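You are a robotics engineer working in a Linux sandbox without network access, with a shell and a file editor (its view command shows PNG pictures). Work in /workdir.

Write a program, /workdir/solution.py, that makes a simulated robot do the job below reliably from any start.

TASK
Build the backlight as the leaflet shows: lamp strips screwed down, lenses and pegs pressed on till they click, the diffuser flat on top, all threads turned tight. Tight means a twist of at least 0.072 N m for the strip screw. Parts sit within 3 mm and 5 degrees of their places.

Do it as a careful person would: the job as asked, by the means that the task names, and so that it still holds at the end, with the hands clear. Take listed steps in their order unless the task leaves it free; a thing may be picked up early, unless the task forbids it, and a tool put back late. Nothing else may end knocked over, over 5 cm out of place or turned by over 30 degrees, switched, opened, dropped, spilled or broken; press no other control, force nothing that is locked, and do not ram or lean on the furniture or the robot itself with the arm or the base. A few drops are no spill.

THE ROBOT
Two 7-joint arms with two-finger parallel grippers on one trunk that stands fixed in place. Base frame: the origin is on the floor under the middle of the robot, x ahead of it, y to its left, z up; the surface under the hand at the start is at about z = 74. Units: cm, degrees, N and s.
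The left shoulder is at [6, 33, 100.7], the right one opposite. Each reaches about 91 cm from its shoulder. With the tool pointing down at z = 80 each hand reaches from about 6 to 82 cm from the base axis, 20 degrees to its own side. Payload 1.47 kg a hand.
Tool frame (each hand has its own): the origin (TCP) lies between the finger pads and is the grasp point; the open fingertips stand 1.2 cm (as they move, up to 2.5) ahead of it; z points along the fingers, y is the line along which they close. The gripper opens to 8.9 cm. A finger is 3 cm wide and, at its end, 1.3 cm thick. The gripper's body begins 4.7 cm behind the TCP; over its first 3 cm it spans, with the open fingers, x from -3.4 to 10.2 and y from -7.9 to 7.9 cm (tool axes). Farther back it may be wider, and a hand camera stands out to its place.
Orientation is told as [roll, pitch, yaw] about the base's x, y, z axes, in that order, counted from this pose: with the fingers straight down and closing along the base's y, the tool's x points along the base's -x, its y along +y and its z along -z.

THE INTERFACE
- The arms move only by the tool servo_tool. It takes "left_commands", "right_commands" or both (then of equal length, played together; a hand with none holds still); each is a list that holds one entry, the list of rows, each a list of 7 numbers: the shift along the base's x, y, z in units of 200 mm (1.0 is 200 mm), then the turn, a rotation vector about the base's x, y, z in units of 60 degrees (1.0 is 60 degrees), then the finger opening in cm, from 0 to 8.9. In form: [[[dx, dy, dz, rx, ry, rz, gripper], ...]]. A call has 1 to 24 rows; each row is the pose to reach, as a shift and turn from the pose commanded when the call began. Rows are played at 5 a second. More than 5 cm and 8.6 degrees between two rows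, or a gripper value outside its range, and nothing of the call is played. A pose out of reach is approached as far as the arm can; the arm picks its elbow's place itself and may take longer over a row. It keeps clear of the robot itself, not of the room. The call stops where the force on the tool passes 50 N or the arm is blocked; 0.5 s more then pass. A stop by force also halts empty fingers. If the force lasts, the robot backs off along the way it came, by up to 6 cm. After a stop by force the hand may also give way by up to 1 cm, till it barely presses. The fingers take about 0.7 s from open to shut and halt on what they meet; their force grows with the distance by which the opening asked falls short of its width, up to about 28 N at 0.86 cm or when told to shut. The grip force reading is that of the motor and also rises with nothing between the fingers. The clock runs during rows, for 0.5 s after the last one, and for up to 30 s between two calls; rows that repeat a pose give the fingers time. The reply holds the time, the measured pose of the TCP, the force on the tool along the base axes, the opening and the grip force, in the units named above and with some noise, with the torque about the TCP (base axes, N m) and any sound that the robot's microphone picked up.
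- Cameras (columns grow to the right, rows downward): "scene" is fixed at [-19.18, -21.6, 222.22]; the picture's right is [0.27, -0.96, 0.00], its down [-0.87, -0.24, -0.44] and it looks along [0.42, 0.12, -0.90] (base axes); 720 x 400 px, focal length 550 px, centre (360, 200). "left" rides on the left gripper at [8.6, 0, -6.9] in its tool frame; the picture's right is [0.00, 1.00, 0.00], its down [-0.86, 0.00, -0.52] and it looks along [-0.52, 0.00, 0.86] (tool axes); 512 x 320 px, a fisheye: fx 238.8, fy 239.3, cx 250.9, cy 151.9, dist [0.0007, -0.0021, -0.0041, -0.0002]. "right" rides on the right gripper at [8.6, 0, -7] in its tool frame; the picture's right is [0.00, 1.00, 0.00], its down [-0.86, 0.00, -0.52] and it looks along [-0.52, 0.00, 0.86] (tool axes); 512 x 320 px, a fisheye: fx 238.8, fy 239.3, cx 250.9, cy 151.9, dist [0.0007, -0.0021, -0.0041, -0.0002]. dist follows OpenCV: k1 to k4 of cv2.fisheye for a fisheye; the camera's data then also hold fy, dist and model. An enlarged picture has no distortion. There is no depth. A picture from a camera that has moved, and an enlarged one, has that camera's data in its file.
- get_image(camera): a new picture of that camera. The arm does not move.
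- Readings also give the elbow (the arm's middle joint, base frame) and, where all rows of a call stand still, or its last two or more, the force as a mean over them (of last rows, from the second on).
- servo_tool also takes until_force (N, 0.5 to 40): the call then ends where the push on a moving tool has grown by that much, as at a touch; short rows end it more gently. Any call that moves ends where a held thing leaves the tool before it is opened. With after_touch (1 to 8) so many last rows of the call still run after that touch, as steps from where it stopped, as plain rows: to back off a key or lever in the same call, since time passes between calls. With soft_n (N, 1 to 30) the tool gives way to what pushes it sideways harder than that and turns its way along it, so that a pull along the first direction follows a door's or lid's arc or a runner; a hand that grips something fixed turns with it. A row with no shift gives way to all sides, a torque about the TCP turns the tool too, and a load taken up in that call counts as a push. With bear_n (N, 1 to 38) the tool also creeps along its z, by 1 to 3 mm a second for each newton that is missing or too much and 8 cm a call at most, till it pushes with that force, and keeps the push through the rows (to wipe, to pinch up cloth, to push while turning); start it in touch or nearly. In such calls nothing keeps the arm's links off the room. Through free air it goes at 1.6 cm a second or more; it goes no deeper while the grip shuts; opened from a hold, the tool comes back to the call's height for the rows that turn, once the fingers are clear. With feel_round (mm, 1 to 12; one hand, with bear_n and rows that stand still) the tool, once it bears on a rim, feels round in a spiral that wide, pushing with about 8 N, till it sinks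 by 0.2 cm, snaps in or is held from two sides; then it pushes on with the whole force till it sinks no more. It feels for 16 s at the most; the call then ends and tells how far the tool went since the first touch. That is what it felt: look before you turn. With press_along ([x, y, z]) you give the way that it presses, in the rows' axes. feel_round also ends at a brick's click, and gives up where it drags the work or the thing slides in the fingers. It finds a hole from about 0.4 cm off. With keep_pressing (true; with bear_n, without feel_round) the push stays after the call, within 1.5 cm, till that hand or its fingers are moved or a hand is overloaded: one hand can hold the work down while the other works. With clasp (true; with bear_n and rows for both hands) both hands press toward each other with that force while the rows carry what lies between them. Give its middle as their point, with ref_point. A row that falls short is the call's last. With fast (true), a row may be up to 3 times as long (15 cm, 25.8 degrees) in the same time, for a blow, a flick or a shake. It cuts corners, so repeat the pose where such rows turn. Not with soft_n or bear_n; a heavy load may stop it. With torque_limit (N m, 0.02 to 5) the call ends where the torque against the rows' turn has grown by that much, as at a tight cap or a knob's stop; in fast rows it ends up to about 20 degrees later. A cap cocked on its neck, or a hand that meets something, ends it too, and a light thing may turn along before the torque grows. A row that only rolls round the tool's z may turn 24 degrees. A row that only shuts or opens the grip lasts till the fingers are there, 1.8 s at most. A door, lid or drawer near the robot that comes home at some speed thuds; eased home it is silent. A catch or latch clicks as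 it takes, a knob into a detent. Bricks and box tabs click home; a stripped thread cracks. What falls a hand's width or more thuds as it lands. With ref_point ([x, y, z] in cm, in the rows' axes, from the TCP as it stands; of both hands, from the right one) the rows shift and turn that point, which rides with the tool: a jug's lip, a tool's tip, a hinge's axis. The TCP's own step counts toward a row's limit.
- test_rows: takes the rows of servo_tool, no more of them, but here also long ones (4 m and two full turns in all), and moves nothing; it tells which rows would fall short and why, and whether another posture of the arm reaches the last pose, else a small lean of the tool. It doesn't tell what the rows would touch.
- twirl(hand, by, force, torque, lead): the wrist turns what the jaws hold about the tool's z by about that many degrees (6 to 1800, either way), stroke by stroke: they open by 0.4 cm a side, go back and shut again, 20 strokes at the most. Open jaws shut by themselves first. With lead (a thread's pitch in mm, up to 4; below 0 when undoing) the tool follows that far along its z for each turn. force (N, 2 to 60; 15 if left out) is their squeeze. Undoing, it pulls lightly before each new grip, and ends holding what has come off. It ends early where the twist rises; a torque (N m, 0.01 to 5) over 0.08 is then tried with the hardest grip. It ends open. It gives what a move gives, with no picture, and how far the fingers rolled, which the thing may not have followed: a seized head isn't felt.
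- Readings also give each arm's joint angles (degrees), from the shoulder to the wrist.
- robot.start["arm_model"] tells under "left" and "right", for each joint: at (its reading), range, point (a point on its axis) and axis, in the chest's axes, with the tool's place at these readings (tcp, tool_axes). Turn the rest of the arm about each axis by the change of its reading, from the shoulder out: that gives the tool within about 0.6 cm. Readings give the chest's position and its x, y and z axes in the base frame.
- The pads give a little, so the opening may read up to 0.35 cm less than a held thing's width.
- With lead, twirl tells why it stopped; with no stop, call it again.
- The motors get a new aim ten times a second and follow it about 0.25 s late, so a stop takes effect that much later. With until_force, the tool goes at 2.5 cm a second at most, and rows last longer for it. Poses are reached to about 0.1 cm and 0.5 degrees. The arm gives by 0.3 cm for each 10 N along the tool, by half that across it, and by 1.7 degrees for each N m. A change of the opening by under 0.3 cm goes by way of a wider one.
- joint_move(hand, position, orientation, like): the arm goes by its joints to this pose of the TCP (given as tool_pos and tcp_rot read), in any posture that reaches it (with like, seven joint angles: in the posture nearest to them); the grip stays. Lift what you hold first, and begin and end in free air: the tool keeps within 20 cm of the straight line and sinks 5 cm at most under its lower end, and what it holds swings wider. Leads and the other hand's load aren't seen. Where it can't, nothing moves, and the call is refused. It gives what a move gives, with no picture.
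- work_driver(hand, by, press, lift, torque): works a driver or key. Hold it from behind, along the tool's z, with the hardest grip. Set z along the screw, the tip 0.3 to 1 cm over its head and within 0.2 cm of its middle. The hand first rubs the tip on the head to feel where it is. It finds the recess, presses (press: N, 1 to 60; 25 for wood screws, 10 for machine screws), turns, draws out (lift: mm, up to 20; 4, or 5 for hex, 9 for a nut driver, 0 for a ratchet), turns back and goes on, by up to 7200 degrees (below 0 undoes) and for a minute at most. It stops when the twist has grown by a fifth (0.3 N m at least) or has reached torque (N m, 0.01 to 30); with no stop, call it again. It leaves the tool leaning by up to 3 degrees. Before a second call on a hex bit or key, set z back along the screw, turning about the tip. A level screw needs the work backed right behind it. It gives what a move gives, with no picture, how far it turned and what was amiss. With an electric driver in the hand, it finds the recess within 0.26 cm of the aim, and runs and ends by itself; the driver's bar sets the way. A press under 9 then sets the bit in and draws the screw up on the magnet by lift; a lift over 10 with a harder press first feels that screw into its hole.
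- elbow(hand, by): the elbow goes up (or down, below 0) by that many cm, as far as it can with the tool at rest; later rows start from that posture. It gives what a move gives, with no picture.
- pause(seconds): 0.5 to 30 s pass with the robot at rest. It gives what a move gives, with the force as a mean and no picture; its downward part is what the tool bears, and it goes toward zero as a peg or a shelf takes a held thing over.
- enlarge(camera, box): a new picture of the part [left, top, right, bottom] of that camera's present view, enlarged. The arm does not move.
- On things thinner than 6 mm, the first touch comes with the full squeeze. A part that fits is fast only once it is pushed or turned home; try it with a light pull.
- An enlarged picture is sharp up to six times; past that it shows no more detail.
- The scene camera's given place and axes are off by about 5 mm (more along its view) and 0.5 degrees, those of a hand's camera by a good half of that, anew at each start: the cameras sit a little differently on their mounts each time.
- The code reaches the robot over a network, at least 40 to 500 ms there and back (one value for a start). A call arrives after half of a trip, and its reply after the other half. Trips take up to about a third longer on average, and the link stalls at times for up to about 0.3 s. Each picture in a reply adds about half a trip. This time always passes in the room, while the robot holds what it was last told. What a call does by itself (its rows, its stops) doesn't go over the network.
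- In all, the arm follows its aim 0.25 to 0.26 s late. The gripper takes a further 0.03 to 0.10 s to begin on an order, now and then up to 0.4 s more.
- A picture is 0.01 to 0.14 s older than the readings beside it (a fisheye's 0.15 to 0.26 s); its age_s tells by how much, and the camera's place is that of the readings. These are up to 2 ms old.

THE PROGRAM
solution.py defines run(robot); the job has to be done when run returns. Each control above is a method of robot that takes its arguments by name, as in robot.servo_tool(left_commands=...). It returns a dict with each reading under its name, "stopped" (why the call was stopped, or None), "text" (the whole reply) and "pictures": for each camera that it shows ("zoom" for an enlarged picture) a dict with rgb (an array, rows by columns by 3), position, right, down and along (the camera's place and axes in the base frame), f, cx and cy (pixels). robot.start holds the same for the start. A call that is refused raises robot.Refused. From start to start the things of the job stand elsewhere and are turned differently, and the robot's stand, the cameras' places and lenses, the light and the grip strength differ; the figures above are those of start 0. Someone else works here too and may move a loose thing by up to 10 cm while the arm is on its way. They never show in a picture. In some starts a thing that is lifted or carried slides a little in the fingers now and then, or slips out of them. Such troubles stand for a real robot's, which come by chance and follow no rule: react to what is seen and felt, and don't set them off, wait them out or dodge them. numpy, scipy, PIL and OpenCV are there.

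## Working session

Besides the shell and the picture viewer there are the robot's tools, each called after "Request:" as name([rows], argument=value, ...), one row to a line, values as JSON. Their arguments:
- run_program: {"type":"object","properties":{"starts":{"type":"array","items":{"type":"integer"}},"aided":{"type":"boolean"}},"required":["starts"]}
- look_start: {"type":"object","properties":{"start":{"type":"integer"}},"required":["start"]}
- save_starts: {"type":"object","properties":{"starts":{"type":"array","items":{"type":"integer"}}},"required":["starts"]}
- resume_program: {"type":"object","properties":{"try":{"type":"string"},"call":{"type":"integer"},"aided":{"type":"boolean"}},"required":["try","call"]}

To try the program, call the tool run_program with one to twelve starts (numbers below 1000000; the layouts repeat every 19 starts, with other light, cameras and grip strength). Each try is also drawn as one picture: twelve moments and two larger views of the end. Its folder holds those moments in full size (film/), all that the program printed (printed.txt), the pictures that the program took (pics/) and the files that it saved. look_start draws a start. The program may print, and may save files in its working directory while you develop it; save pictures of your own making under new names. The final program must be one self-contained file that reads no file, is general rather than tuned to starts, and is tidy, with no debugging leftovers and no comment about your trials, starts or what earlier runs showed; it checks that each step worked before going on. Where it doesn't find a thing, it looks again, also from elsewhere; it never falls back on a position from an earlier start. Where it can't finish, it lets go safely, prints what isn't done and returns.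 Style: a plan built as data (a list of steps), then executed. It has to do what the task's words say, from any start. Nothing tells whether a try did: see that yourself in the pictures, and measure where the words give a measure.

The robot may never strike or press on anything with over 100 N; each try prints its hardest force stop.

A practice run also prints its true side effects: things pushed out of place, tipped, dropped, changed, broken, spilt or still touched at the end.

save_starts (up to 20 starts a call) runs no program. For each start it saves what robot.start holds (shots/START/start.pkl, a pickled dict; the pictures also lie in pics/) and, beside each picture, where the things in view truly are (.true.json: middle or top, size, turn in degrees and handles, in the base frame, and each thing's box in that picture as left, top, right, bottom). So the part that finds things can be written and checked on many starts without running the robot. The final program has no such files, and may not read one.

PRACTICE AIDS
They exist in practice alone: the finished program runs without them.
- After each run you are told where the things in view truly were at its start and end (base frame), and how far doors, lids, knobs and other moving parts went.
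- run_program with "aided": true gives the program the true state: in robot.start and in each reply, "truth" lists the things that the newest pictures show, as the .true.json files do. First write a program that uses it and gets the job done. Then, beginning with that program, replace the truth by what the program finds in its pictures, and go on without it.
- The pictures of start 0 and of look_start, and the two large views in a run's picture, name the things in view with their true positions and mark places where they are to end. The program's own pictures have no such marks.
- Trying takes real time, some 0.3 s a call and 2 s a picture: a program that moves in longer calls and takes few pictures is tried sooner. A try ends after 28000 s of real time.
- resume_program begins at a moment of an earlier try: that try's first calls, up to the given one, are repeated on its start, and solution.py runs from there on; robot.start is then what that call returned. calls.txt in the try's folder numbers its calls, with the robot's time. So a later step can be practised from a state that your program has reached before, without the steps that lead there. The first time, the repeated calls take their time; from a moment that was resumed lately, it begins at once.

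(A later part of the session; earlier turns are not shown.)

```bash
cd /workdir && ls src/final runs | head -80 && wc -l src/final/*.py
```

```text
runs:
002_start4
003_start4
004_start4
005_start4
006_start4
007_start4
008_start4
009_start4
010_start0
010_start1
010_start2
010_start3
010_start5
010_start6
011_start4
012_start4
013_start4
014_start4
015_start0
015_start11
016_start11
016_start4
017_start12
017_start14
017_start2
017_start7
018_start12
018_start4
018_start7
019_start0
019_start4
019_start5
019_start7

src/final:
a_vision.py
b_things.py
c_arm.py
d_job.py
e_take.py
f_steps.py
g_run.py
z_dev.py
  275 src/final/a_vision.py
   98 src/final/b_things.py
  191 src/final/c_arm.py
  247 src/final/d_job.py
  233 src/final/e_take.py
  288 src/final/f_steps.py
   46 src/final/g_run.py
   67 src/final/z_dev.py
 1445 total
```

```bash
cd /workdir && cat src/final/f_steps.py src/final/g_run.py src/final/z_dev.py
```

```text
# ---------------------------------------------------------------- the steps

TIGHT = 0.09  # N m
EDGE = Frame([-DIFFUSER_HALF[0], -5.5, -DIFFUSER_THICKNESS])  # where the diffuser is held
CARRY_SLOPE = 16


def under(plate, slope, opening, depth=2.5):
    """The tool whose lower pad is under the plate's near edge, dipping by `slope` against it."""
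    pad = plate @ EDGE @ Frame(axes=turn(Y * slope) @ turn(Z * 35) @ np.c_[Y, Z, X])
    return pad @ Frame([0, opening / 2, depth - tip_length(opening)])


def raised(plate, angle, pivot):
    """The plate with its near edge raised, turned about a line `pivot` beyond its middle."""
    return plate @ Frame(X * pivot, turn(Y * angle)) @ Frame(X * -pivot)


class Job(Picker):
    """The steps of the job. Each raises Mishap unless it has worked."""

    def get_ready(self):
        self.find_pan()
        self.feel_floor()
        for arm in self.active, self.other(self.active):
            self.calibrate(arm)

    def line_up(self, arm, hover, mark, place, size):
        """Hovers over the pan and corrects the pan's place by a mark; finds it anew if it is gone."""
        for _ in range(3):
            self.use(arm).carry(hover(), self.clear_height)
            expected = Frame(self.pan(place()))
            found = sight(arm.zoom(expected.at, size), mark, expected, 1.6, 0.45)
            if found and apart(found.at, expected.at) < 0.7:
                self.pan = self.pan.moved(found.at - expected.at)
                return
            self.find_pan()
        raise Mishap("its place in the pan was not seen")

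    # Strips

    def pick_strip(self, goal):
        strip = self.locate(STRIP, spun(0, 360, 2), self.pan([-40, 3, 0]), (1.8, 0.8, 2.8))
        arm = self.use(self.arm_for(strip.at, goal.at))
        arm.peer(strip.at, 34)
        views = [arm.zoom(strip.at, 31)]
        strip = sight(views[0], STRIP, strip, 3, 0.5, spun(-2, 2.1, 0.5) + spun(178, 182.1, 0.5))
        check(strip, "it is not where it was seen")
        strip = refine(views, STRIP, strip, (X, Y, Z), [strip.axes[:, 1], Z])
        pegs = search(views[0], PEG, UPRIGHT, strip.at - Z * 0.5, 14, 0.06, 0.45)
        pegs = [frame.at for _, frame in pegs if PEG.likeness(views[0], frame) > 0.45]
        holds = [Frame([along, 0, tip_length(2) - 0.35], turn(Z * side) @ FLIP)
                 for along in (0, 1.5, -1.5, 3, -3) for side in (0, 180)]

        def crowding(hold):
            tips = fingertips(strip @ hold, STRIP_WIDTH)
            room = min((apart([*tips, tips[::2].mean(axis=0), tips[1::2].mean(axis=0)], peg).min()
                        for peg in pegs), default=9)
            on_wall = self.in_wall(finger_skin(strip @ hold, STRIP_WIDTH)).mean()
            return max(0, 1.6 - room) + 5 * on_wall + 0.02 * abs(hold.at[0])

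        holds = [hold for hold in holds if arm.can_face(strip @ hold) and arm.can_face(goal @ hold)]
        check(holds, "the hand cannot turn the strip far enough")
        hold = min(holds, key=crowding)
        arm.travel(back(strip @ hold, HOVER), self.clear_height, STRIP_WIDTH + PLAY)
        views.append(arm.zoom(strip(hold.at * X), 14))
        near = sight(views[1], STRIP, strip, 2, 0.45)
        check(near, "it was moved while the hand came")
        strip = Frame(crossing(views, [strip.at, near.at]), strip.axes)
        strip = refine(views, STRIP, strip, (X, Y, Z), [strip.axes[:, 1], Z])
        note("strip", views, STRIP, strip)  #D
        check(self.reach_in(arm, strip @ hold) < 0.3, "the fingers met something beside the strip")
        arm.grasp(STRIP, strip, STRIP_WIDTH)
        arm.lift()
        return arm

    def lay_strip(self, lane):
        place = Frame([0, lane, STRIP_TOP])
        arm = self.pick_strip(self.pan @ place)
        self.line_up(arm, lambda: (self.pan @ place @ arm.held.inverse()).moved(Z * (HOVER + 1)),
                     HOLE, lambda: [4.5 * np.sign(arm.held.axes[0, 0]), 0, 0], 16)
        expected = arm.tool @ arm.held
        view = arm.zoom(arm.tool(arm.held.at + X * 4), 18)
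        held = sight(view, STRIP, expected, 5, 0.3)
        check(held, "the strip has slid in the fingers")
        held = refine([view], STRIP, held, (X, Y, Z), [held.axes[:, 1], Z], (6.0, 3.0, 1.5))
        note("held strip", [view], STRIP, held, expected)  #D
        check(view.match(STRIP, held) > 0.5, "the strip has slid in the fingers")
        arm.held = arm.tool.inverse() @ held
        tool = self.pan @ place @ arm.held.inverse()
        arm.move(tool.moved(Z * 1.1), step=1.5)
        arm.settle(tool.moved(Z * 1.1))
        arm.shift(Z * -1.3, step=0.2, until_force=3)
        log("   strip height", arm.tool.at - tool.at)  #D
        arm.release(STRIP_WIDTH + PLAY)
        arm.shift(Z * 4)
        view = self.find_pan()
        strip = sight(view, STRIP, self.pan @ place, 1.5, 0.5, spun(-1.5, 1.6, 0.5))
        check(strip, "the strip is not in its place")
        ends = [[x, 0, 0] for x in PINS]
        log("   strip ends", apart(strip(ends), (self.pan @ place)(ends)))  #D
        check(apart(strip(ends), (self.pan @ place)(ends)).max() < 0.17, "the strip is off its pins")
        self.book(STRIP, place.at)

    # Lenses, pegs and screws

    def bring_over(self, arm, place, yaw, aside=(0, 0, 0)):
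        """Lowers the held part onto its place till it touches; gives the tool with the part home."""
        part = arm.load

        def home():
            tool = downward(self.pan([*place, part.seat_z]), yaw)
            return tool.moved(-tool.axes @ arm.held.at)

        self.line_up(arm, lambda: home().moved(Z * (HOVER + 0.3)), part.mark,
                     lambda: [*place, part.mark_z], 5)
        expected = arm.tool @ arm.held
        view = arm.zoom(expected.at, 4.5)
        held = sight(view, part, expected, 1.6, 0.2)
        check(held, "it has slid in the fingers")
        note("held", [view], part, held, expected)  #D
        arm.held = arm.tool.inverse() @ held
        start = home().moved(Z * (part.mark_z - part.seat_z + part.foot + 0.3) + aside)
        arm.move(start, step=1.5, until_force=3)
        arm.settle(start, within=0.04)
        arm.clicked = False
        arm.shift(Z * (home().at[2] - start.at[2] - 0.3), step=0.15, until_force=3)
        log("   touch", arm.tool.at - home().at)  #D
        return home()

    def press_on(self, part, place):
        goal = self.pan([*place, 0])
        arm = self.fetch(part, goal)
        yaw = min(self.pan.yaw + np.array([0, 180]), key=lambda yaw: abs(wrap(yaw - arm.outward(goal))))
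        home = self.bring_over(arm, place, yaw)
        for options in dict(bear_n=8), dict(bear_n=13), dict(bear_n=14, feel_round=3):
            if not arm.clicked:
                arm.servo([arm.pose] * 6, **options)
                log("   pressed", arm.tool.at - home.at)  #D
        check(arm.clicked, "it did not click")
        self.book(part, [*place, part.seat_z])
        arm.release(2 * part.radius + PLAY)
        arm.shift(Z * 4)

    def start_screw(self, lane):
        """Turns the screw into its hole till a light pull shows that the thread has caught."""
        goal = self.pan([0, lane, 0])
        arm = self.fetch(SCREW, goal)
        for aside in 0 * X, 0 * X, *0.09 * heading(np.array([0, 120, 240])):
            self.bring_over(arm, (0, lane), arm.outward(goal) + 135, aside)
            axis = Frame(arm.tool(arm.held.at))
            arm.move(*[axis @ Frame(axes=axes) @ axis.inverse() @ arm.tool
                       for axes in spun(-20, -281, -20)], bear_n=4)
            if arm.shift(Z * 0.7, step=0.1, until_force=7):
                self.book(SCREW, [0, lane, SCREW.seat_z])
                return arm.release(2 * SCREW.radius + PLAY)
        raise Mishap("its thread does not catch")

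    def tighten(self, lane):
        """Turns the screw by its head, stroke by stroke, till the twist ends two strokes early."""
        hole = self.pan([0, lane, STRIP_TOP])
        arm = self.use(self.arm_for(hole))
        first, last = arm.outward(hole) + np.array([1, -1]) * arm.WRIST_RANGE
        start = downward(hole + Z * (tip_length(1) + 0.1), first)
        arm.travel(back(start, HOVER), 0, 2 * SCREW.radius + PLAY)
        check(self.reach_in(arm, start) < 0.15, "the fingers met the screw's head")
        stops = 0
        for _ in range(14):
            arm.set_grip(0)
            check(abs(arm.opening - 2 * SCREW.radius) < 0.15, "its head is not between the fingers")
            end = np.r_[hole[:2], arm.pose[2:5], last]
            stops = stops + 1 if arm.follow([end], swing=23, rest=0, torque_limit=TIGHT) else 0
            log("   stroke", first - arm.pose[5], arm.tool.at - hole, np.array(arm.reply[arm.side + "_moment"]))  #D
            arm.set_grip(2 * SCREW.radius + PLAY)
            if stops == 2:
                break
            arm.follow([np.r_[arm.pose[:5], first]], swing=23)
            arm.settle(start)
        check(stops == 2, "it does not get tight")
        dev_tight(self, arm, hole)  #D
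        arm.shift(Z * 2.5)
        seated = Frame(hole + Z * SCREW.half_body)
        head = sight(arm.zoom(seated.at, 4), SCREW, seated, 1.2, 0.3)
        self.find_pan()
        check(head and apart(head.at, seated.at) < 0.2, "its head is not down on the strip")

    # The diffuser

    def seat(self):
        """The diffuser's frame when it lies on the pan, with its near edge at the right."""
        return self.pan @ Frame(Z * (PAN_RIM + DIFFUSER_THICKNESS), turn(Z * 180))

    def swing_out(self):
        """Takes the right hand to where it changes between pointing down and lying flat."""
        self.right.travel(downward(self.right.shoulder + [29, -25, 0], -190), 0, OPEN)

    def pick_diffuser(self, plate):
        """Hooks a finger under the near edge, raises that edge and shuts the hand on it."""
        arm = self.use(self.right)
        self.swing_out()
        before = under(plate @ Frame(X * -3.5), 31, OPEN)
        arm.move(before.moved(Z * 8))
        check(not arm.move(before, under(plate.moved(Z * -0.3), 31, OPEN), step=1.5, until_force=6),
              "the finger met something under the diffuser")
        arm.move(*[under(raised(plate, angle, 13.5), 31 * (1 - angle / CARRY_SLOPE), OPEN)
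                   for angle in np.linspace(1, CARRY_SLOPE, 8)], step=1.2, swing=3)
        plate = raised(plate, CARRY_SLOPE, 13.5)
        for arm.grip in 8, 7, 5.8, 4.5, 3, 1.8, 0.8:
            arm.move(under(plate, 0, arm.grip), rest=0)
        arm.move(under(plate, 0, DIFFUSER_THICKNESS))
        arm.grasp(DIFFUSER, plate, DIFFUSER_THICKNESS)
        return arm

    def lay_diffuser(self):
        self.find_pan()
        plate = self.locate(DIFFUSER, spun(-45, 135, 2), self.pan([33, 2, 0]), (3.2,))
        arm = self.pick_diffuser(plate)
        goal = raised(self.seat() @ Frame(X * -0.5), CARRY_SLOPE, DIFFUSER_HALF[0])
        start = arm.tool @ arm.held
        swing = Rotation.from_matrix(goal.axes @ start.axes.T).as_rotvec(degrees=True)
        way = [start.moved(share * (goal.at - start.at) + Z * 9, share * swing)
               for share in np.linspace(0, 1, 10)] + [goal.moved(Z * 6)]
        arm.move(*[frame @ arm.held.inverse() for frame in way], step=2, swing=4)
        self.active = None
        self.left.peer(self.pan([-5, 0, PAN_RIM]), 38)
        for height in 6, 2:
            expected = arm.tool @ arm.held
            view = self.left.zoom(self.pan([-3, 0, PAN_RIM]), 44)
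            held = sight(view, DIFFUSER, expected, 6, 0.2, spun(-8, 8.1, 1))
            check(held, "the diffuser is not seen in the hand")
            held = refine([view], DIFFUSER, held, (X, Y), [held.axes[:, 1], Z])
            note("held plate", [view], DIFFUSER, held, expected)  #D
            arm.held = arm.tool.inverse() @ held
            arm.move(goal.moved(Z * 2) @ arm.held.inverse(), step=1)
        arm.shift(Z * -2.5, step=0.4, until_force=3)
        self.left.zoom(self.pan([-3, 0, PAN_RIM]), 44)  #D
        grip = arm.tool @ under(Frame(), 0, DIFFUSER_THICKNESS).inverse()
        arm.load = None
        for arm.grip in 0.8, 1.8, 3, 4.5, 5.8, 7, 8, OPEN:
            arm.move(under(grip, 0, arm.grip), rest=0)
        self.left.zoom(self.pan([-3, 0, PAN_RIM]), 44)  #D
        shift = (grip @ EDGE).at - (goal @ EDGE).at
        lowered = [under(raised(goal, -angle, DIFFUSER_HALF[0]).moved(shift * [1, 1, 0]), 4.1 * angle, OPEN)
                   for angle in np.linspace(1, 11, 8)]
        arm.move(*lowered, step=1.2, swing=5)
        self.left.zoom(self.pan([-3, 0, PAN_RIM]), 44)  #D
        away = self.pan.axes[:, 0]
        arm.shift(2.6 * away - 1.8 * Z, step=0.5, until_force=5)
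        arm.shift(2 * away + Z, step=1)
        arm.shift(Z * 10)
        self.swing_out()
        self.active = self.left
        self.right.park()
        self.left.peer(self.seat().at, 36)
        view = self.left.zoom(self.seat().at, 44)
        plate = sight(view, DIFFUSER, self.seat(), 6, 0.2, spun(-8, 8.1, 1))

    def book(self, shape, place):
        self.fitted.append((shape, place))
        self.wanted[shape] -= 1

    def let_go(self):
        """Takes the hands up and puts down what they still hold."""
        for arm in self.right, self.left:
            if arm is self.active or self.active is None:
                arm.move(back(arm.tool, 3), step=1.5, until_force=15)
        for arm in self.arms:
            if arm.load is STRIP:
                self.use(arm).carry(self.pan @ arm.held.inverse().moved(Z * 4), self.clear_height)
                arm.shift(Z * -4, step=0.2, until_force=2)
                arm.release(STRIP_WIDTH + PLAY)
                arm.shift(Z * 4)
            elif arm.load:
                self.set_down(self.use(arm))

    def recover(self):
        """After a mishap: hands free, and a fresh look round where it happened."""
        self.trouble = (self.active or self.left).tool.at
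        self.let_go()
        if not self.wanted[STRIP]:
            self.scan(self.trouble, ANY_POSTURE)

    def withdraw(self):
        self.let_go()
        for arm in self.arms:
            arm.park()

# ---------------------------------------------------------------- the plan

ATTEMPTS = 8


def make_plan():
    """The leaflet's steps in their order: what is to be done, the step, and its arguments."""
    return [
        ("find the pan and set the cameras right", Job.get_ready, ()),
        *[("lay a lamp strip on its pins", Job.lay_strip, (lane,)) for lane in LANES],
        *[(task, step, (lane,)) for lane in LANES
          for task, step in (("start a screw", Job.start_screw), ("turn it tight", Job.tighten))],
        *[("press a lens on", Job.press_on, (LENS, (x, lane))) for x in LEDS for lane in LANES],
        *[("press a peg in", Job.press_on, (PEG, (x, 0))) for x in PEG_HOLES],
        ("lay the diffuser on top", Job.lay_diffuser, ()),
    ]


def carry_out(job, task, step, arguments):
    for _ in range(ATTEMPTS):
        try:
            log("==", task, arguments[-1:])  #D
            step(job, *arguments)
            return True
        except Mishap as mishap:
            print(f"{task}: {mishap}")
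            log("!! MISHAP", task, mishap)  #D
        try:
            job.recover()
        except Mishap as mishap:
            print(f"while recovering: {mishap}")
            log("!! RECOVER", mishap)  #D
    return False


def run(robot):
    robot = Recorder(robot)  #D
    job, plan = Job(robot), make_plan()
    plan = dev_plan(job, plan)  #D
    while plan and carry_out(job, *plan[0]):
        plan.pop(0)
        job.trouble = None
        checkpoint(job, plan)  #D
    job.withdraw()
    for task, _, _ in plan:
        print("Not done:", task)

# ======== dev hooks
import pickle, time, os, traceback
T0=time.time(); OUT=open('out.txt','w',buffering=1); REC=None
def _r(x):
    if isinstance(x,(np.ndarray,float,np.floating)): return np.round(np.asarray(x,float),2).tolist()
    return x
def log(*a): print(*[_r(x) for x in a],file=OUT)
class Recorder:
    def __init__(s,robot):
        global REC; REC=s
        s.r=robot; s.start=robot.start; s.Refused=robot.Refused; s.n=0; s.t=0; s.truth={}; s.last=[]; s.f=open('pics.pkl','wb'); s.k=0
    def __getattr__(s,name):
        def call(**kw):
            s.n+=1
            r=getattr(s.r,name)(**kw); s.t=r.get('time',s.t)
            for k,p in r.get('pictures',{}).items():
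                if name in('enlarge','get_image'):
                    s.k+=1; p['id']=s.k; p['truth']=r.get('truth') or []
                    q=dict(p); q['rgb']=cv2.imencode('.jpg',p['rgb'],[1,97])[1]; q['side']=kw['camera']; q['fix']=FIXES.get(kw['camera'],lambda:0)()
                    pickle.dump(q,s.f); s.f.flush()
                    for t in p['truth']: s.truth[t['name'],tuple(np.round(t['centre'],0))]=t
            return r
        return call
FIXES={}
def name_of(shape): return getattr(shape,'name',None) or [k for k,v in globals().items() if v is shape][0]
TRUE={'lens':'lamp lens','peg':'support peg','screw':'strip screw','STRIP':'lamp strip','PAN':'backlight pan','PAN_MARKS':'backlight pan','DIFFUSER':'diffuser plate'}
def note(tag,views,shape,frame,expected=None):
    n=name_of(shape); ids=[v.picture.get('id') for v in views]
    if frame is None: return log('  ',tag,n,ids,'NONE')
    with open('fits.pkl','ab') as f: pickle.dump((tag,n,ids,frame.at,frame.axes),f)
    tt=[t for t in views[-1].picture.get('truth',[]) if t['name']==TRUE.get(n) and apart(t['centre'],frame.at)<3]
    t=min(tt,key=lambda t:apart(t['centre'],frame.at)) if tt else None
    sc=[round(float(shape.likeness(v,frame) if hasattr(shape,'likeness') else v.match(shape,frame)),2) for v in views]
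    log('  ',tag,n,ids,sc,frame.at,'y%.1f t%.0f'%(frame.yaw,frame.tilt),*(['d',frame.at-expected.at] if expected else []),*(['TRUE',t['centre'][:2],t['foot_top_z'],t['yaw'],t['tilt']] if t else []))
def _say(s,o):
    extra=[l for l in s.reply['text'].split('\n') if not l.startswith(('left','right','chest','time')) and 'asked' not in l]
    log('   >',s.side[0],o,s.pose,'F',np.array(s.reply[s.side+'_contact_force']),'w',s.opening,'STOP' if s.reply['stopped'] else '',*[e[:300] for e in extra])
Arm.say=_say
def report(job):
    for shape in SCREW,LENS,PEG:
        n=name_of(shape); T=[t for t in REC.truth.values() if t['name']==TRUE[n]]
        S=sorted((s for s in job.sightings if s.shape is shape),key=lambda s:-s.likeness)
        log('  seen',n,' '.join('%.2f%s%s'%(s.likeness,'L'*int(s.frame.tilt>40),'*' if any(apart(s.frame.at,t['centre'])<1.2 for t in T) else '(%.0f,%.0f)'%tuple(s.frame.at[:2])) for s in S[:job.wanted[shape]+6]))
        log('    true',[(*t['centre'][:2],t['foot_top_z'][0],t['tilt']) for t in T])
def state(job,plan):
    f=lambda F:(F.at.tolist(),F.axes.tolist())
    return dict(left=len(plan),table=float(job.table),pan=f(job.pan),fix=[a.fix.tolist() for a in job.arms],active=(job.active or job.left).side,
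      fitted=[(name_of(s),list(map(float,p))) for s,p in job.fitted],sightings=[(name_of(s.shape),f(s.frame),float(s.likeness)) for s in job.sightings],surveys=job.surveys,grips=[float(a.grip) for a in job.arms])
def checkpoint(job,plan):
    log('-- done; call',REC.n,'t',REC.t,'rt',round(time.time()-T0))
    with open('states.txt','a') as f: f.write(repr((REC.n,state(job,plan)))+'\n')
def dev_plan(job,plan):
    for a in job.arms: FIXES[a.side]=lambda a=a:a.fix.copy()
    if 'STATE' in globals():
        S=STATE; sh=lambda n:globals()[n.upper()]; F=lambda f:Frame(f[0],np.array(f[1]))
        job.table=S['table']; job.pan=F(S['pan']); job.active=getattr(job,S['active']); job.surveys=S['surveys']
        for a,x,g in zip(job.arms,S['fix'],S['grips']): a.fix=np.array(x); a.grip=g
        for n,p in S['fitted']: job.book(sh(n),p)
        job.sightings=[Sighting(sh(n),F(f),l) for n,f,l in S['sightings']]
        plan=plan[len(plan)-S['left']:]
    return dev_filter(job,plan) if 'dev_filter' in globals() else plan
def dev_tight(job,arm,hole): pass
_run=run
def run(robot):
    try: _run(robot)
    except Exception: log(traceback.format_exc()); print("CRASH")
```

```bash
cd /workdir && cat src/final/a_vision.py src/final/b_things.py
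```

```text
"""Builds the television backlight: strips, screws, lenses, pegs and diffuser.

Things are found by fitting their edges to the hand cameras' pictures. The job is a list of steps
(see make_plan); each step checks its own result and is tried again after a mishap.
Lengths are in cm, angles in degrees and forces in N.
"""
from dataclasses import dataclass, field

import cv2
import numpy as np
from scipy.optimize import least_squares, minimize
from scipy.spatial.transform import Rotation

X, Y, Z = np.eye(3)


class Mishap(Exception):
    """A step did not go as it should."""


def check(condition, trouble):
    if not condition:
        raise Mishap(trouble)


# ---------------------------------------------------------------- geometry

def unit(v):
    return v / np.linalg.norm(v, axis=-1, keepdims=True)


def wrap(angle, near=0.0):
    """The same angle, within half a turn of `near`."""
    return near + (angle - near + 180) % 360 - 180


def heading(angle):
    angle = np.radians(angle)
    return np.stack([np.cos(angle), np.sin(angle), 0 * angle], axis=-1)


def bearing(v):
    return np.degrees(np.arctan2(v[1], v[0]))


def apart(a, b):
    """Distance as seen from above."""
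    return np.linalg.norm(np.asarray(a)[..., :2] - np.asarray(b)[..., :2], axis=-1)


def turn(vector):
    return Rotation.from_rotvec(vector, degrees=True).as_matrix()


class Frame:
    """A place and three axes (the columns of `axes`)."""

    def __init__(self, at=(0, 0, 0), axes=np.eye(3)):
        self.at, self.axes = np.array(at, float), axes

    def __call__(self, points):
        return self.at + np.asarray(points) @ self.axes.T

    def __matmul__(self, other):
        return Frame(self(other.at), self.axes @ other.axes)

    def local(self, points):
        return (np.asarray(points) - self.at) @ self.axes

    def inverse(self):
        return Frame(self.local([0, 0, 0]), self.axes.T)

    def moved(self, shift=(0, 0, 0), rotation=(0, 0, 0)):
        return Frame(self.at + shift, turn(rotation) @ self.axes)

    @property
    def yaw(self):
        return bearing(self.axes[:, 0])

    @property
    def tilt(self):
        return float(np.degrees(np.arccos(np.clip(self.axes[2, 2], -1, 1))))


# ---------------------------------------------------------------- shapes

class Drawing:
    """Fixed edges: straight pieces, and level circles given as (x, y, z, radius)."""

    def __init__(self, lines=(), circles=(), pitch=0.5):
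        points, tangents = [], []
        for a, b in np.array(lines, float):
            count = int(np.ceil(np.linalg.norm(b - a) / pitch))
            points += list(a + np.outer((np.arange(count) + 0.5) / count, b - a))
            tangents += [unit(b - a)] * count
        for *centre, radius in circles:
            points += [centre + radius * heading(a) for a in range(0, 360, 15)]
            tangents += [heading(a + 90) for a in range(0, 360, 15)]
        self.points, self.tangents = np.array(points), np.array(tangents)

    def edges(self, eye):
        return self.points, self.tangents


class Turned:
    """A body of revolution about z, given by its profile of (radius, height) from the bottom up."""

    def __init__(self, profile):
        self.r, self.h = np.array(profile, float).T

    def edges(self, eye, count=48):
        """Points and tangents of the rims and outlines that show from `eye`."""
        r, h, dr, dh = self.r, self.h, np.diff(self.r), np.diff(self.h)
        toward, distance = bearing(eye), apart(eye, [0, 0])
        angles = np.arange(count) * 360 / count
        spokes = heading(toward + angles)
        limit = dh * r[:-1] + dr * (eye[2] - h[:-1])
        facing = np.outer(dh * distance, np.cos(np.radians(angles))) > limit[:, None]
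        points, tangents = [], []
        for i in range(1, len(r) - 1):
            shown = (facing[i - 1] | facing[i]) & (np.arange(count) % round(r.max() / r[i]) == 0)
            points += list(spokes[shown] * r[i] + Z * h[i])
            tangents += list(np.cross(Z, spokes[shown]))
        for i in np.flatnonzero(abs(limit) < abs(dh * distance)):
            graze = np.degrees(np.arccos(limit[i] / (dh[i] * distance)))
            foreshortened = np.hypot(dr[i], dh[i]) * distance / np.linalg.norm(eye)
            pieces = round(foreshortened * count / (2 * np.pi * r.max()))
            for spoke in heading(toward + graze), heading(toward - graze):
                for share in (np.arange(pieces) + 0.5) / max(pieces, 1):
                    points.append(spoke * (r[i] + share * dr[i]) + Z * (h[i] + share * dh[i]))
                    tangents.append(unit(spoke * dr[i] + Z * dh[i]))
        points, tangents = np.array(points), np.array(tangents)
        rays = points + unit(eye - points) * np.linspace(0.03, 3, 60)[:, None, None]
        body = np.interp(rays[..., 2], h + np.arange(len(h)) * 1e-6, r, 0, 0)
        clear = (apart(rays, [0, 0]) > body - 0.02).all(axis=0)
        return points[clear], tangents[clear]


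def chain(corners, z):
    return [((*a, z), (*b, z)) for a, b in zip(corners, corners[1:])]


def rectangle(half_x, half_y, z):
    return chain([(half_x, half_y), (-half_x, half_y), (-half_x, -half_y), (half_x, -half_y),
                  (half_x, half_y)], z)


# ---------------------------------------------------------------- pictures

def sample(image, pixels):
    flat = np.reshape(pixels, (-1, pixels.shape[-2], 2)).astype(np.float32)
    values = cv2.remap(image, flat[..., 0], flat[..., 1], cv2.INTER_LINEAR)
    return values.reshape(*pixels.shape[:-1], -1)


class View:
    """A picture and its camera; `fix` (a shift and a turn) corrects how the camera is mounted."""

    FAINT = 0.03  # an edge with this contrast counts half

    def __init__(self, picture, fix=np.zeros(6)):
        self.picture, self.rgb, self.tensors = picture, picture["rgb"], {}
        axes = np.c_[picture["right"], picture["down"], picture["along"]]
        self.camera = Frame(picture["position"], axes) @ Frame(fix[:3], turn(fix[3:]))

    def project(self, points):
        p, seen = self.picture, self.camera.local(points)
        if p.get("model") == "fisheye":
            off_axis = apart(seen, [0, 0]) + 1e-9
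            angle = np.arctan2(off_axis, seen[..., 2])
            scale = angle * np.polyval([*p["dist"][::-1], 1], angle ** 2) / off_axis
            return seen[..., :2] * scale[..., None] * [p["f"], p["fy"]] + [p["cx"], p["cy"]]
        return seen[..., :2] / np.maximum(seen[..., 2:], 0.1) * p["f"] + [p["cx"], p["cy"]]

    def cast(self, pixels, z):
        """The points at height z that these pixels of an undistorted picture show."""
        p = self.picture
        flat = (np.asarray(pixels, float) - [p["cx"], p["cy"]]) / p["f"]
        rays = np.concatenate([flat, np.ones_like(flat[..., :1])], axis=-1) @ self.camera.axes.T
        return self.camera.at + rays * (z - self.camera.at[2]) / rays[..., 2:]

    def scale(self, point):
        """Pixels per cm at this point."""
        return self.picture["f"] / np.linalg.norm(point - self.camera.at)

    def shows(self, points, margin=0):
        pixels, size = self.project(points), np.array(self.rgb.shape[1::-1])
        return ((pixels > margin) & (pixels < size - 1 - margin)).all(axis=-1)

    def from_above(self, centre, size, grain):
        """The square round `centre` as a camera at the same place would see it, looking down."""
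        eye, count = self.camera.at, int(size / grain)
        cx, cy = (count - 1) / 2 + (eye - centre)[:2] * [1, -1] / grain
        flat = View(dict(rgb=None, position=eye, right=X, down=-Y, along=-Z,
                         f=(eye[2] - centre[2]) / grain, cx=cx, cy=cy))
        ground = flat.cast(np.mgrid[:count, :count].T, centre[2])
        blur = max(0.3, 0.4 * grain * self.scale(centre))
        flat.rgb = sample(cv2.GaussianBlur(self.rgb, (0, 0), blur), self.project(ground))
        return flat

    def tensor(self, blur):
        """For each pixel: the edge's doubled direction (two numbers) and its squared contrast."""
        if blur not in self.tensors:
            shade = cv2.GaussianBlur(np.log(self.rgb.astype(np.float32) + 20), (0, 0), blur)
            gx, gy = (cv2.Sobel(shade, -1, *d) * (0.31 * blur) for d in ((1, 0), (0, 1)))
            parts = gx * gx - gy * gy, 2 * gx * gy, gx * gx + gy * gy
            self.tensors[blur] = np.dstack([part.mean(axis=2) for part in parts]).astype("f")
        return self.tensors[blur]

    def trace(self, points, tangents):
        """Where these edges lie in the picture, and the doubled directions of their normals."""
        pixels = self.project(points)
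        dx, dy = unit(self.project(points + 0.01 * tangents) - pixels).T
        return pixels, np.c_[dy * dy - dx * dx, -2 * dx * dy]

    def contrast(self, points, tangents, blur):
        """How strong an edge the picture has along each of these edges."""
        pixels, normals = self.trace(points, tangents)
        found = sample(self.tensor(blur), pixels)
        return np.sqrt(np.abs(found[:, 2] + (found[:, :2] * normals).sum(axis=1)) / 2)

    def match(self, shape, frame):
        """From 0 (chance) to 1: how well the picture's edges run along those of the shape."""
        points, tangents = shape.edges(frame.local(self.camera.at))
        shown = self.shows(frame(points))
        if shown.mean() < 0.3:
            return 0.0
        pixels, normals = self.trace(frame(points[shown]), tangents[shown] @ frame.axes.T)
        found = sample(self.tensor(1.5), pixels)
        return np.mean((found[:, :2] * normals).sum(axis=1) / (found[:, 2] + self.FAINT ** 2))


def search(view, shape, postures, centre, size, grain, least):
    """Where in the square round `centre` the shape may be: (match, frame), the best first."""
    outlines = [shape.edges(Frame(centre, axes).local(view.camera.at)) for axes in postures]
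    reach = int(max(np.linalg.norm(points, axis=1).max() for points, _ in outlines) / grain) + 4
    flat = view.from_above(centre, size + 2 * reach * grain, grain)
    tensor = flat.tensor(1.0)
    directions = tensor[..., :2] / (tensor[..., 2:] + np.float32(View.FAINT ** 2))
    maps = []
    for axes, (points, tangents) in zip(postures, outlines):
        pixels, normals = flat.trace(centre + points @ axes.T, tangents @ axes.T)
        columns, rows = np.rint(pixels - flat.project(centre) + reach).astype(int).T
        stencil = np.zeros((2 * reach + 1, 2 * reach + 1, 2), np.float32)
        np.add.at(stencil, (rows.clip(0, 2 * reach), columns.clip(0, 2 * reach)), normals)
        maps.append(cv2.matchTemplate(directions, stencil / len(points), cv2.TM_CCORR))
    best, which = np.max(maps, axis=0), np.argmax(maps, axis=0)
    peaks = np.argwhere((best >= cv2.dilate(best, np.ones((7, 7)))) & (best > least))
    found = [(best[row, column],
              Frame(flat.cast([column + reach, row + reach], centre[2]),
                    postures[which[row, column]])) for row, column in peaks]
    return sorted(found, key=lambda item: -item[0])


def refine(views, shape, frame, shifts=(X, Y), turns=(), blurs=(4.0, 2.0, 1.2)):
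    """Moves the frame along `shifts` and about `turns` till the shape's edges fit the views."""
    for blur in blurs:
        outlines = [shape.edges(frame.local(view.camera.at)) for view in views]
        step = blur / min(view.scale(frame.at) for view in views)
        lever = np.radians(np.linalg.norm(outlines[0][0], axis=1).max())
        basis = step * np.array([[*s, 0, 0, 0] for s in shifts]
                                + [[0, 0, 0, *(t / lever)] for t in turns])

        def misfit(amounts):
            trial = frame.moved(*np.split(amounts @ basis, 2))
            edges = [view.contrast(trial(points), tangents @ trial.axes.T, blur)
                     for view, (points, tangents) in zip(views, outlines)]
            return 1e-3 * amounts @ amounts - np.mean([np.log(e + 0.03).mean() for e in edges])

        simplex = np.vstack([np.zeros(len(basis)), 0.7 * np.eye(len(basis))])
        options = dict(initial_simplex=simplex, xatol=0.04, fatol=1.0)
        best = minimize(misfit, simplex[0], method="Nelder-Mead", options=options).x
        frame = frame.moved(*np.split(best @ basis, 2))
    return frame

# ---------------------------------------------------------------- the things of the job

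# The pan's frame lies on the middle of its floor; x runs toward the strips' connectors.
PAN_HALF, PAN_WALL = (18.05, 11.3), 1.3
PAN_FLOOR = 0.88  # above the table
PAN_RIM, PAN_GUIDES = 2.32, 3.2  # above the floor
LANES = (4.5, -4.5)
LEDS = (-10.0, -3.6, 3.6, 10.0)
PINS = (-13.2, 12.0)
PEG_HOLES = (-12.5, -4.5, 4.5, 12.5)
PAN_HOLES = [(0, y, 0) for y in LANES] + [(x, 0, 0) for x in PEG_HOLES]
STRIP_WIDTH, STRIP_TOP, LED_TOP = 1.8, 0.2, 0.46
DIFFUSER_HALF, DIFFUSER_THICKNESS = (17.45, 10.7), 0.2


def rim(half_x, half_y, z):
    """A rectangle without the middles of its sides, where the pan has notches."""
    return [line for x in (half_x, -half_x) for y in (half_y, -half_y)
            for line in chain([(np.sign(x) * 2.5, y), (x, y), (x, np.sign(y) * 2.5)], z)]


PAN = Drawing(rim(*PAN_HALF, PAN_RIM) + rim(16.75, 10.04, PAN_RIM))
PAN_MARKS = Drawing(circles=[(*hole, 0.25) for hole in PAN_HOLES])
HOLE = Drawing(circles=[(0, 0, 0, 0.25)])
LED = Drawing(circles=[(0, 0, 0, 0.36)])
# The frames of a strip and of the diffuser lie on the middles of their upper faces.
STRIP = Drawing(rectangle(14.5, STRIP_WIDTH / 2, 0), [(x, 0, 0, 0.25) for x in (0, *PINS)]
                + [(x, 0, LED_TOP - STRIP_TOP, 0.36) for x in LEDS])
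DIFFUSER = Drawing(rectangle(*DIFFUSER_HALF, 0))


class Part(Turned):
    """A sort of small part. Its frame lies on its axis, in the middle of its widest piece."""

    def __init__(self, name, profile, tint, brightness, bite, mark, mark_z, seat_z):
        r, h = np.array(profile).T
        body = h[r == r.max()]
        super().__init__(np.c_[r, h - body.mean()])
        self.name, self.radius, self.foot = name, r.max(), body.mean()
        self.half_body = np.ptp(body) / 2
        self.tint, self.brightness = tint, brightness  # log of red and of blue to green; green
        self.bite = bite  # how far the fingertips reach past the frame
        self.mark, self.mark_z = mark, mark_z  # what shows where it goes, and how high in the pan
        self.seat_z = seat_z + self.foot  # the height of its frame in the pan when it is home

    def depth(self, frame):
        """How far its lowest point lies under its frame."""
        tilt = np.radians(frame.tilt)
        return (self.r * np.sin(tilt) - self.h * np.cos(tilt)).max()

    def covers(self, points, margin):
        """Which of these points, given in its frame, lie within the margin of it."""
        heights = self.h + np.arange(len(self.h)) * 1e-6
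        radii = [np.interp(points[:, 2] + d, heights, self.r, -9, -9) for d in (-margin, 0, margin)]
        return apart(points, [0, 0]) < np.max(radii, axis=0) + margin

    def likeness(self, view, frame):
        """The match of the edges, less what is wrong with the colour."""
        spots = self.radius * np.linspace(0.3, 0.85, 36)[:, None] * heading(np.arange(36) * 50)
        colour = np.median(sample(view.rgb, view.project(frame(spots))), axis=0)
        red, green, blue = np.log(colour + 10)
        low, high = np.log(np.add(self.brightness, 10))
        wrong = apart([red - green, blue - green], self.tint) + max(0, low - green, green - high)
        return view.match(self, frame) - 3 * max(0, wrong - 0.13)


LENS = Part("lens", [(0, 0), (0.88, 0), (0.88, 0.68), (0.745, 0.86), (0, 0.86)],
            tint=(-0.09, 0.0), brightness=(70, 255), bite=0.08,
            mark=LED, mark_z=LED_TOP, seat_z=STRIP_TOP)
PEG = Part("peg", [(0, 0), (0.25, 0), (0.25, 0.6), (0.65, 0.6), (0.65, 1.5), (0.29, 1.5),
                   (0.07, 2.8), (0, 2.8)],
           tint=(0.11, -0.39), brightness=(50, 255), bite=0.25,
           mark=HOLE, mark_z=0, seat_z=-0.6)
SCREW = Part("screw", [(0, 0), (0.25, 0), (0.25, 0.65), (0.44, 0.65), (0.44, 1.0), (0.35, 1.1),
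                       (0.28, 1.1), (0, 1.1)],
             tint=(-0.02, 0.02), brightness=(0, 75), bite=0.22,
             mark=HOLE, mark_z=STRIP_TOP, seat_z=STRIP_TOP - 0.65)


def spun(first, last, step):
    return [turn(Z * angle) for angle in np.arange(first, last, step)]


UPRIGHT, INVERTED = [np.eye(3)], [turn(X * 180)]
LEANING = [axes @ turn(Y * 20) for axes in spun(0, 360, 45)]
LYING = [axes @ turn(Y * 90) for axes in spun(0, 360, 20)]
ANY_POSTURE = UPRIGHT + INVERTED + LYING


def is_upright(frame):
    return frame.tilt < 40


def is_standing(frame):
    """Upright or upside down."""
    return abs(frame.tilt - 90) > 50
```

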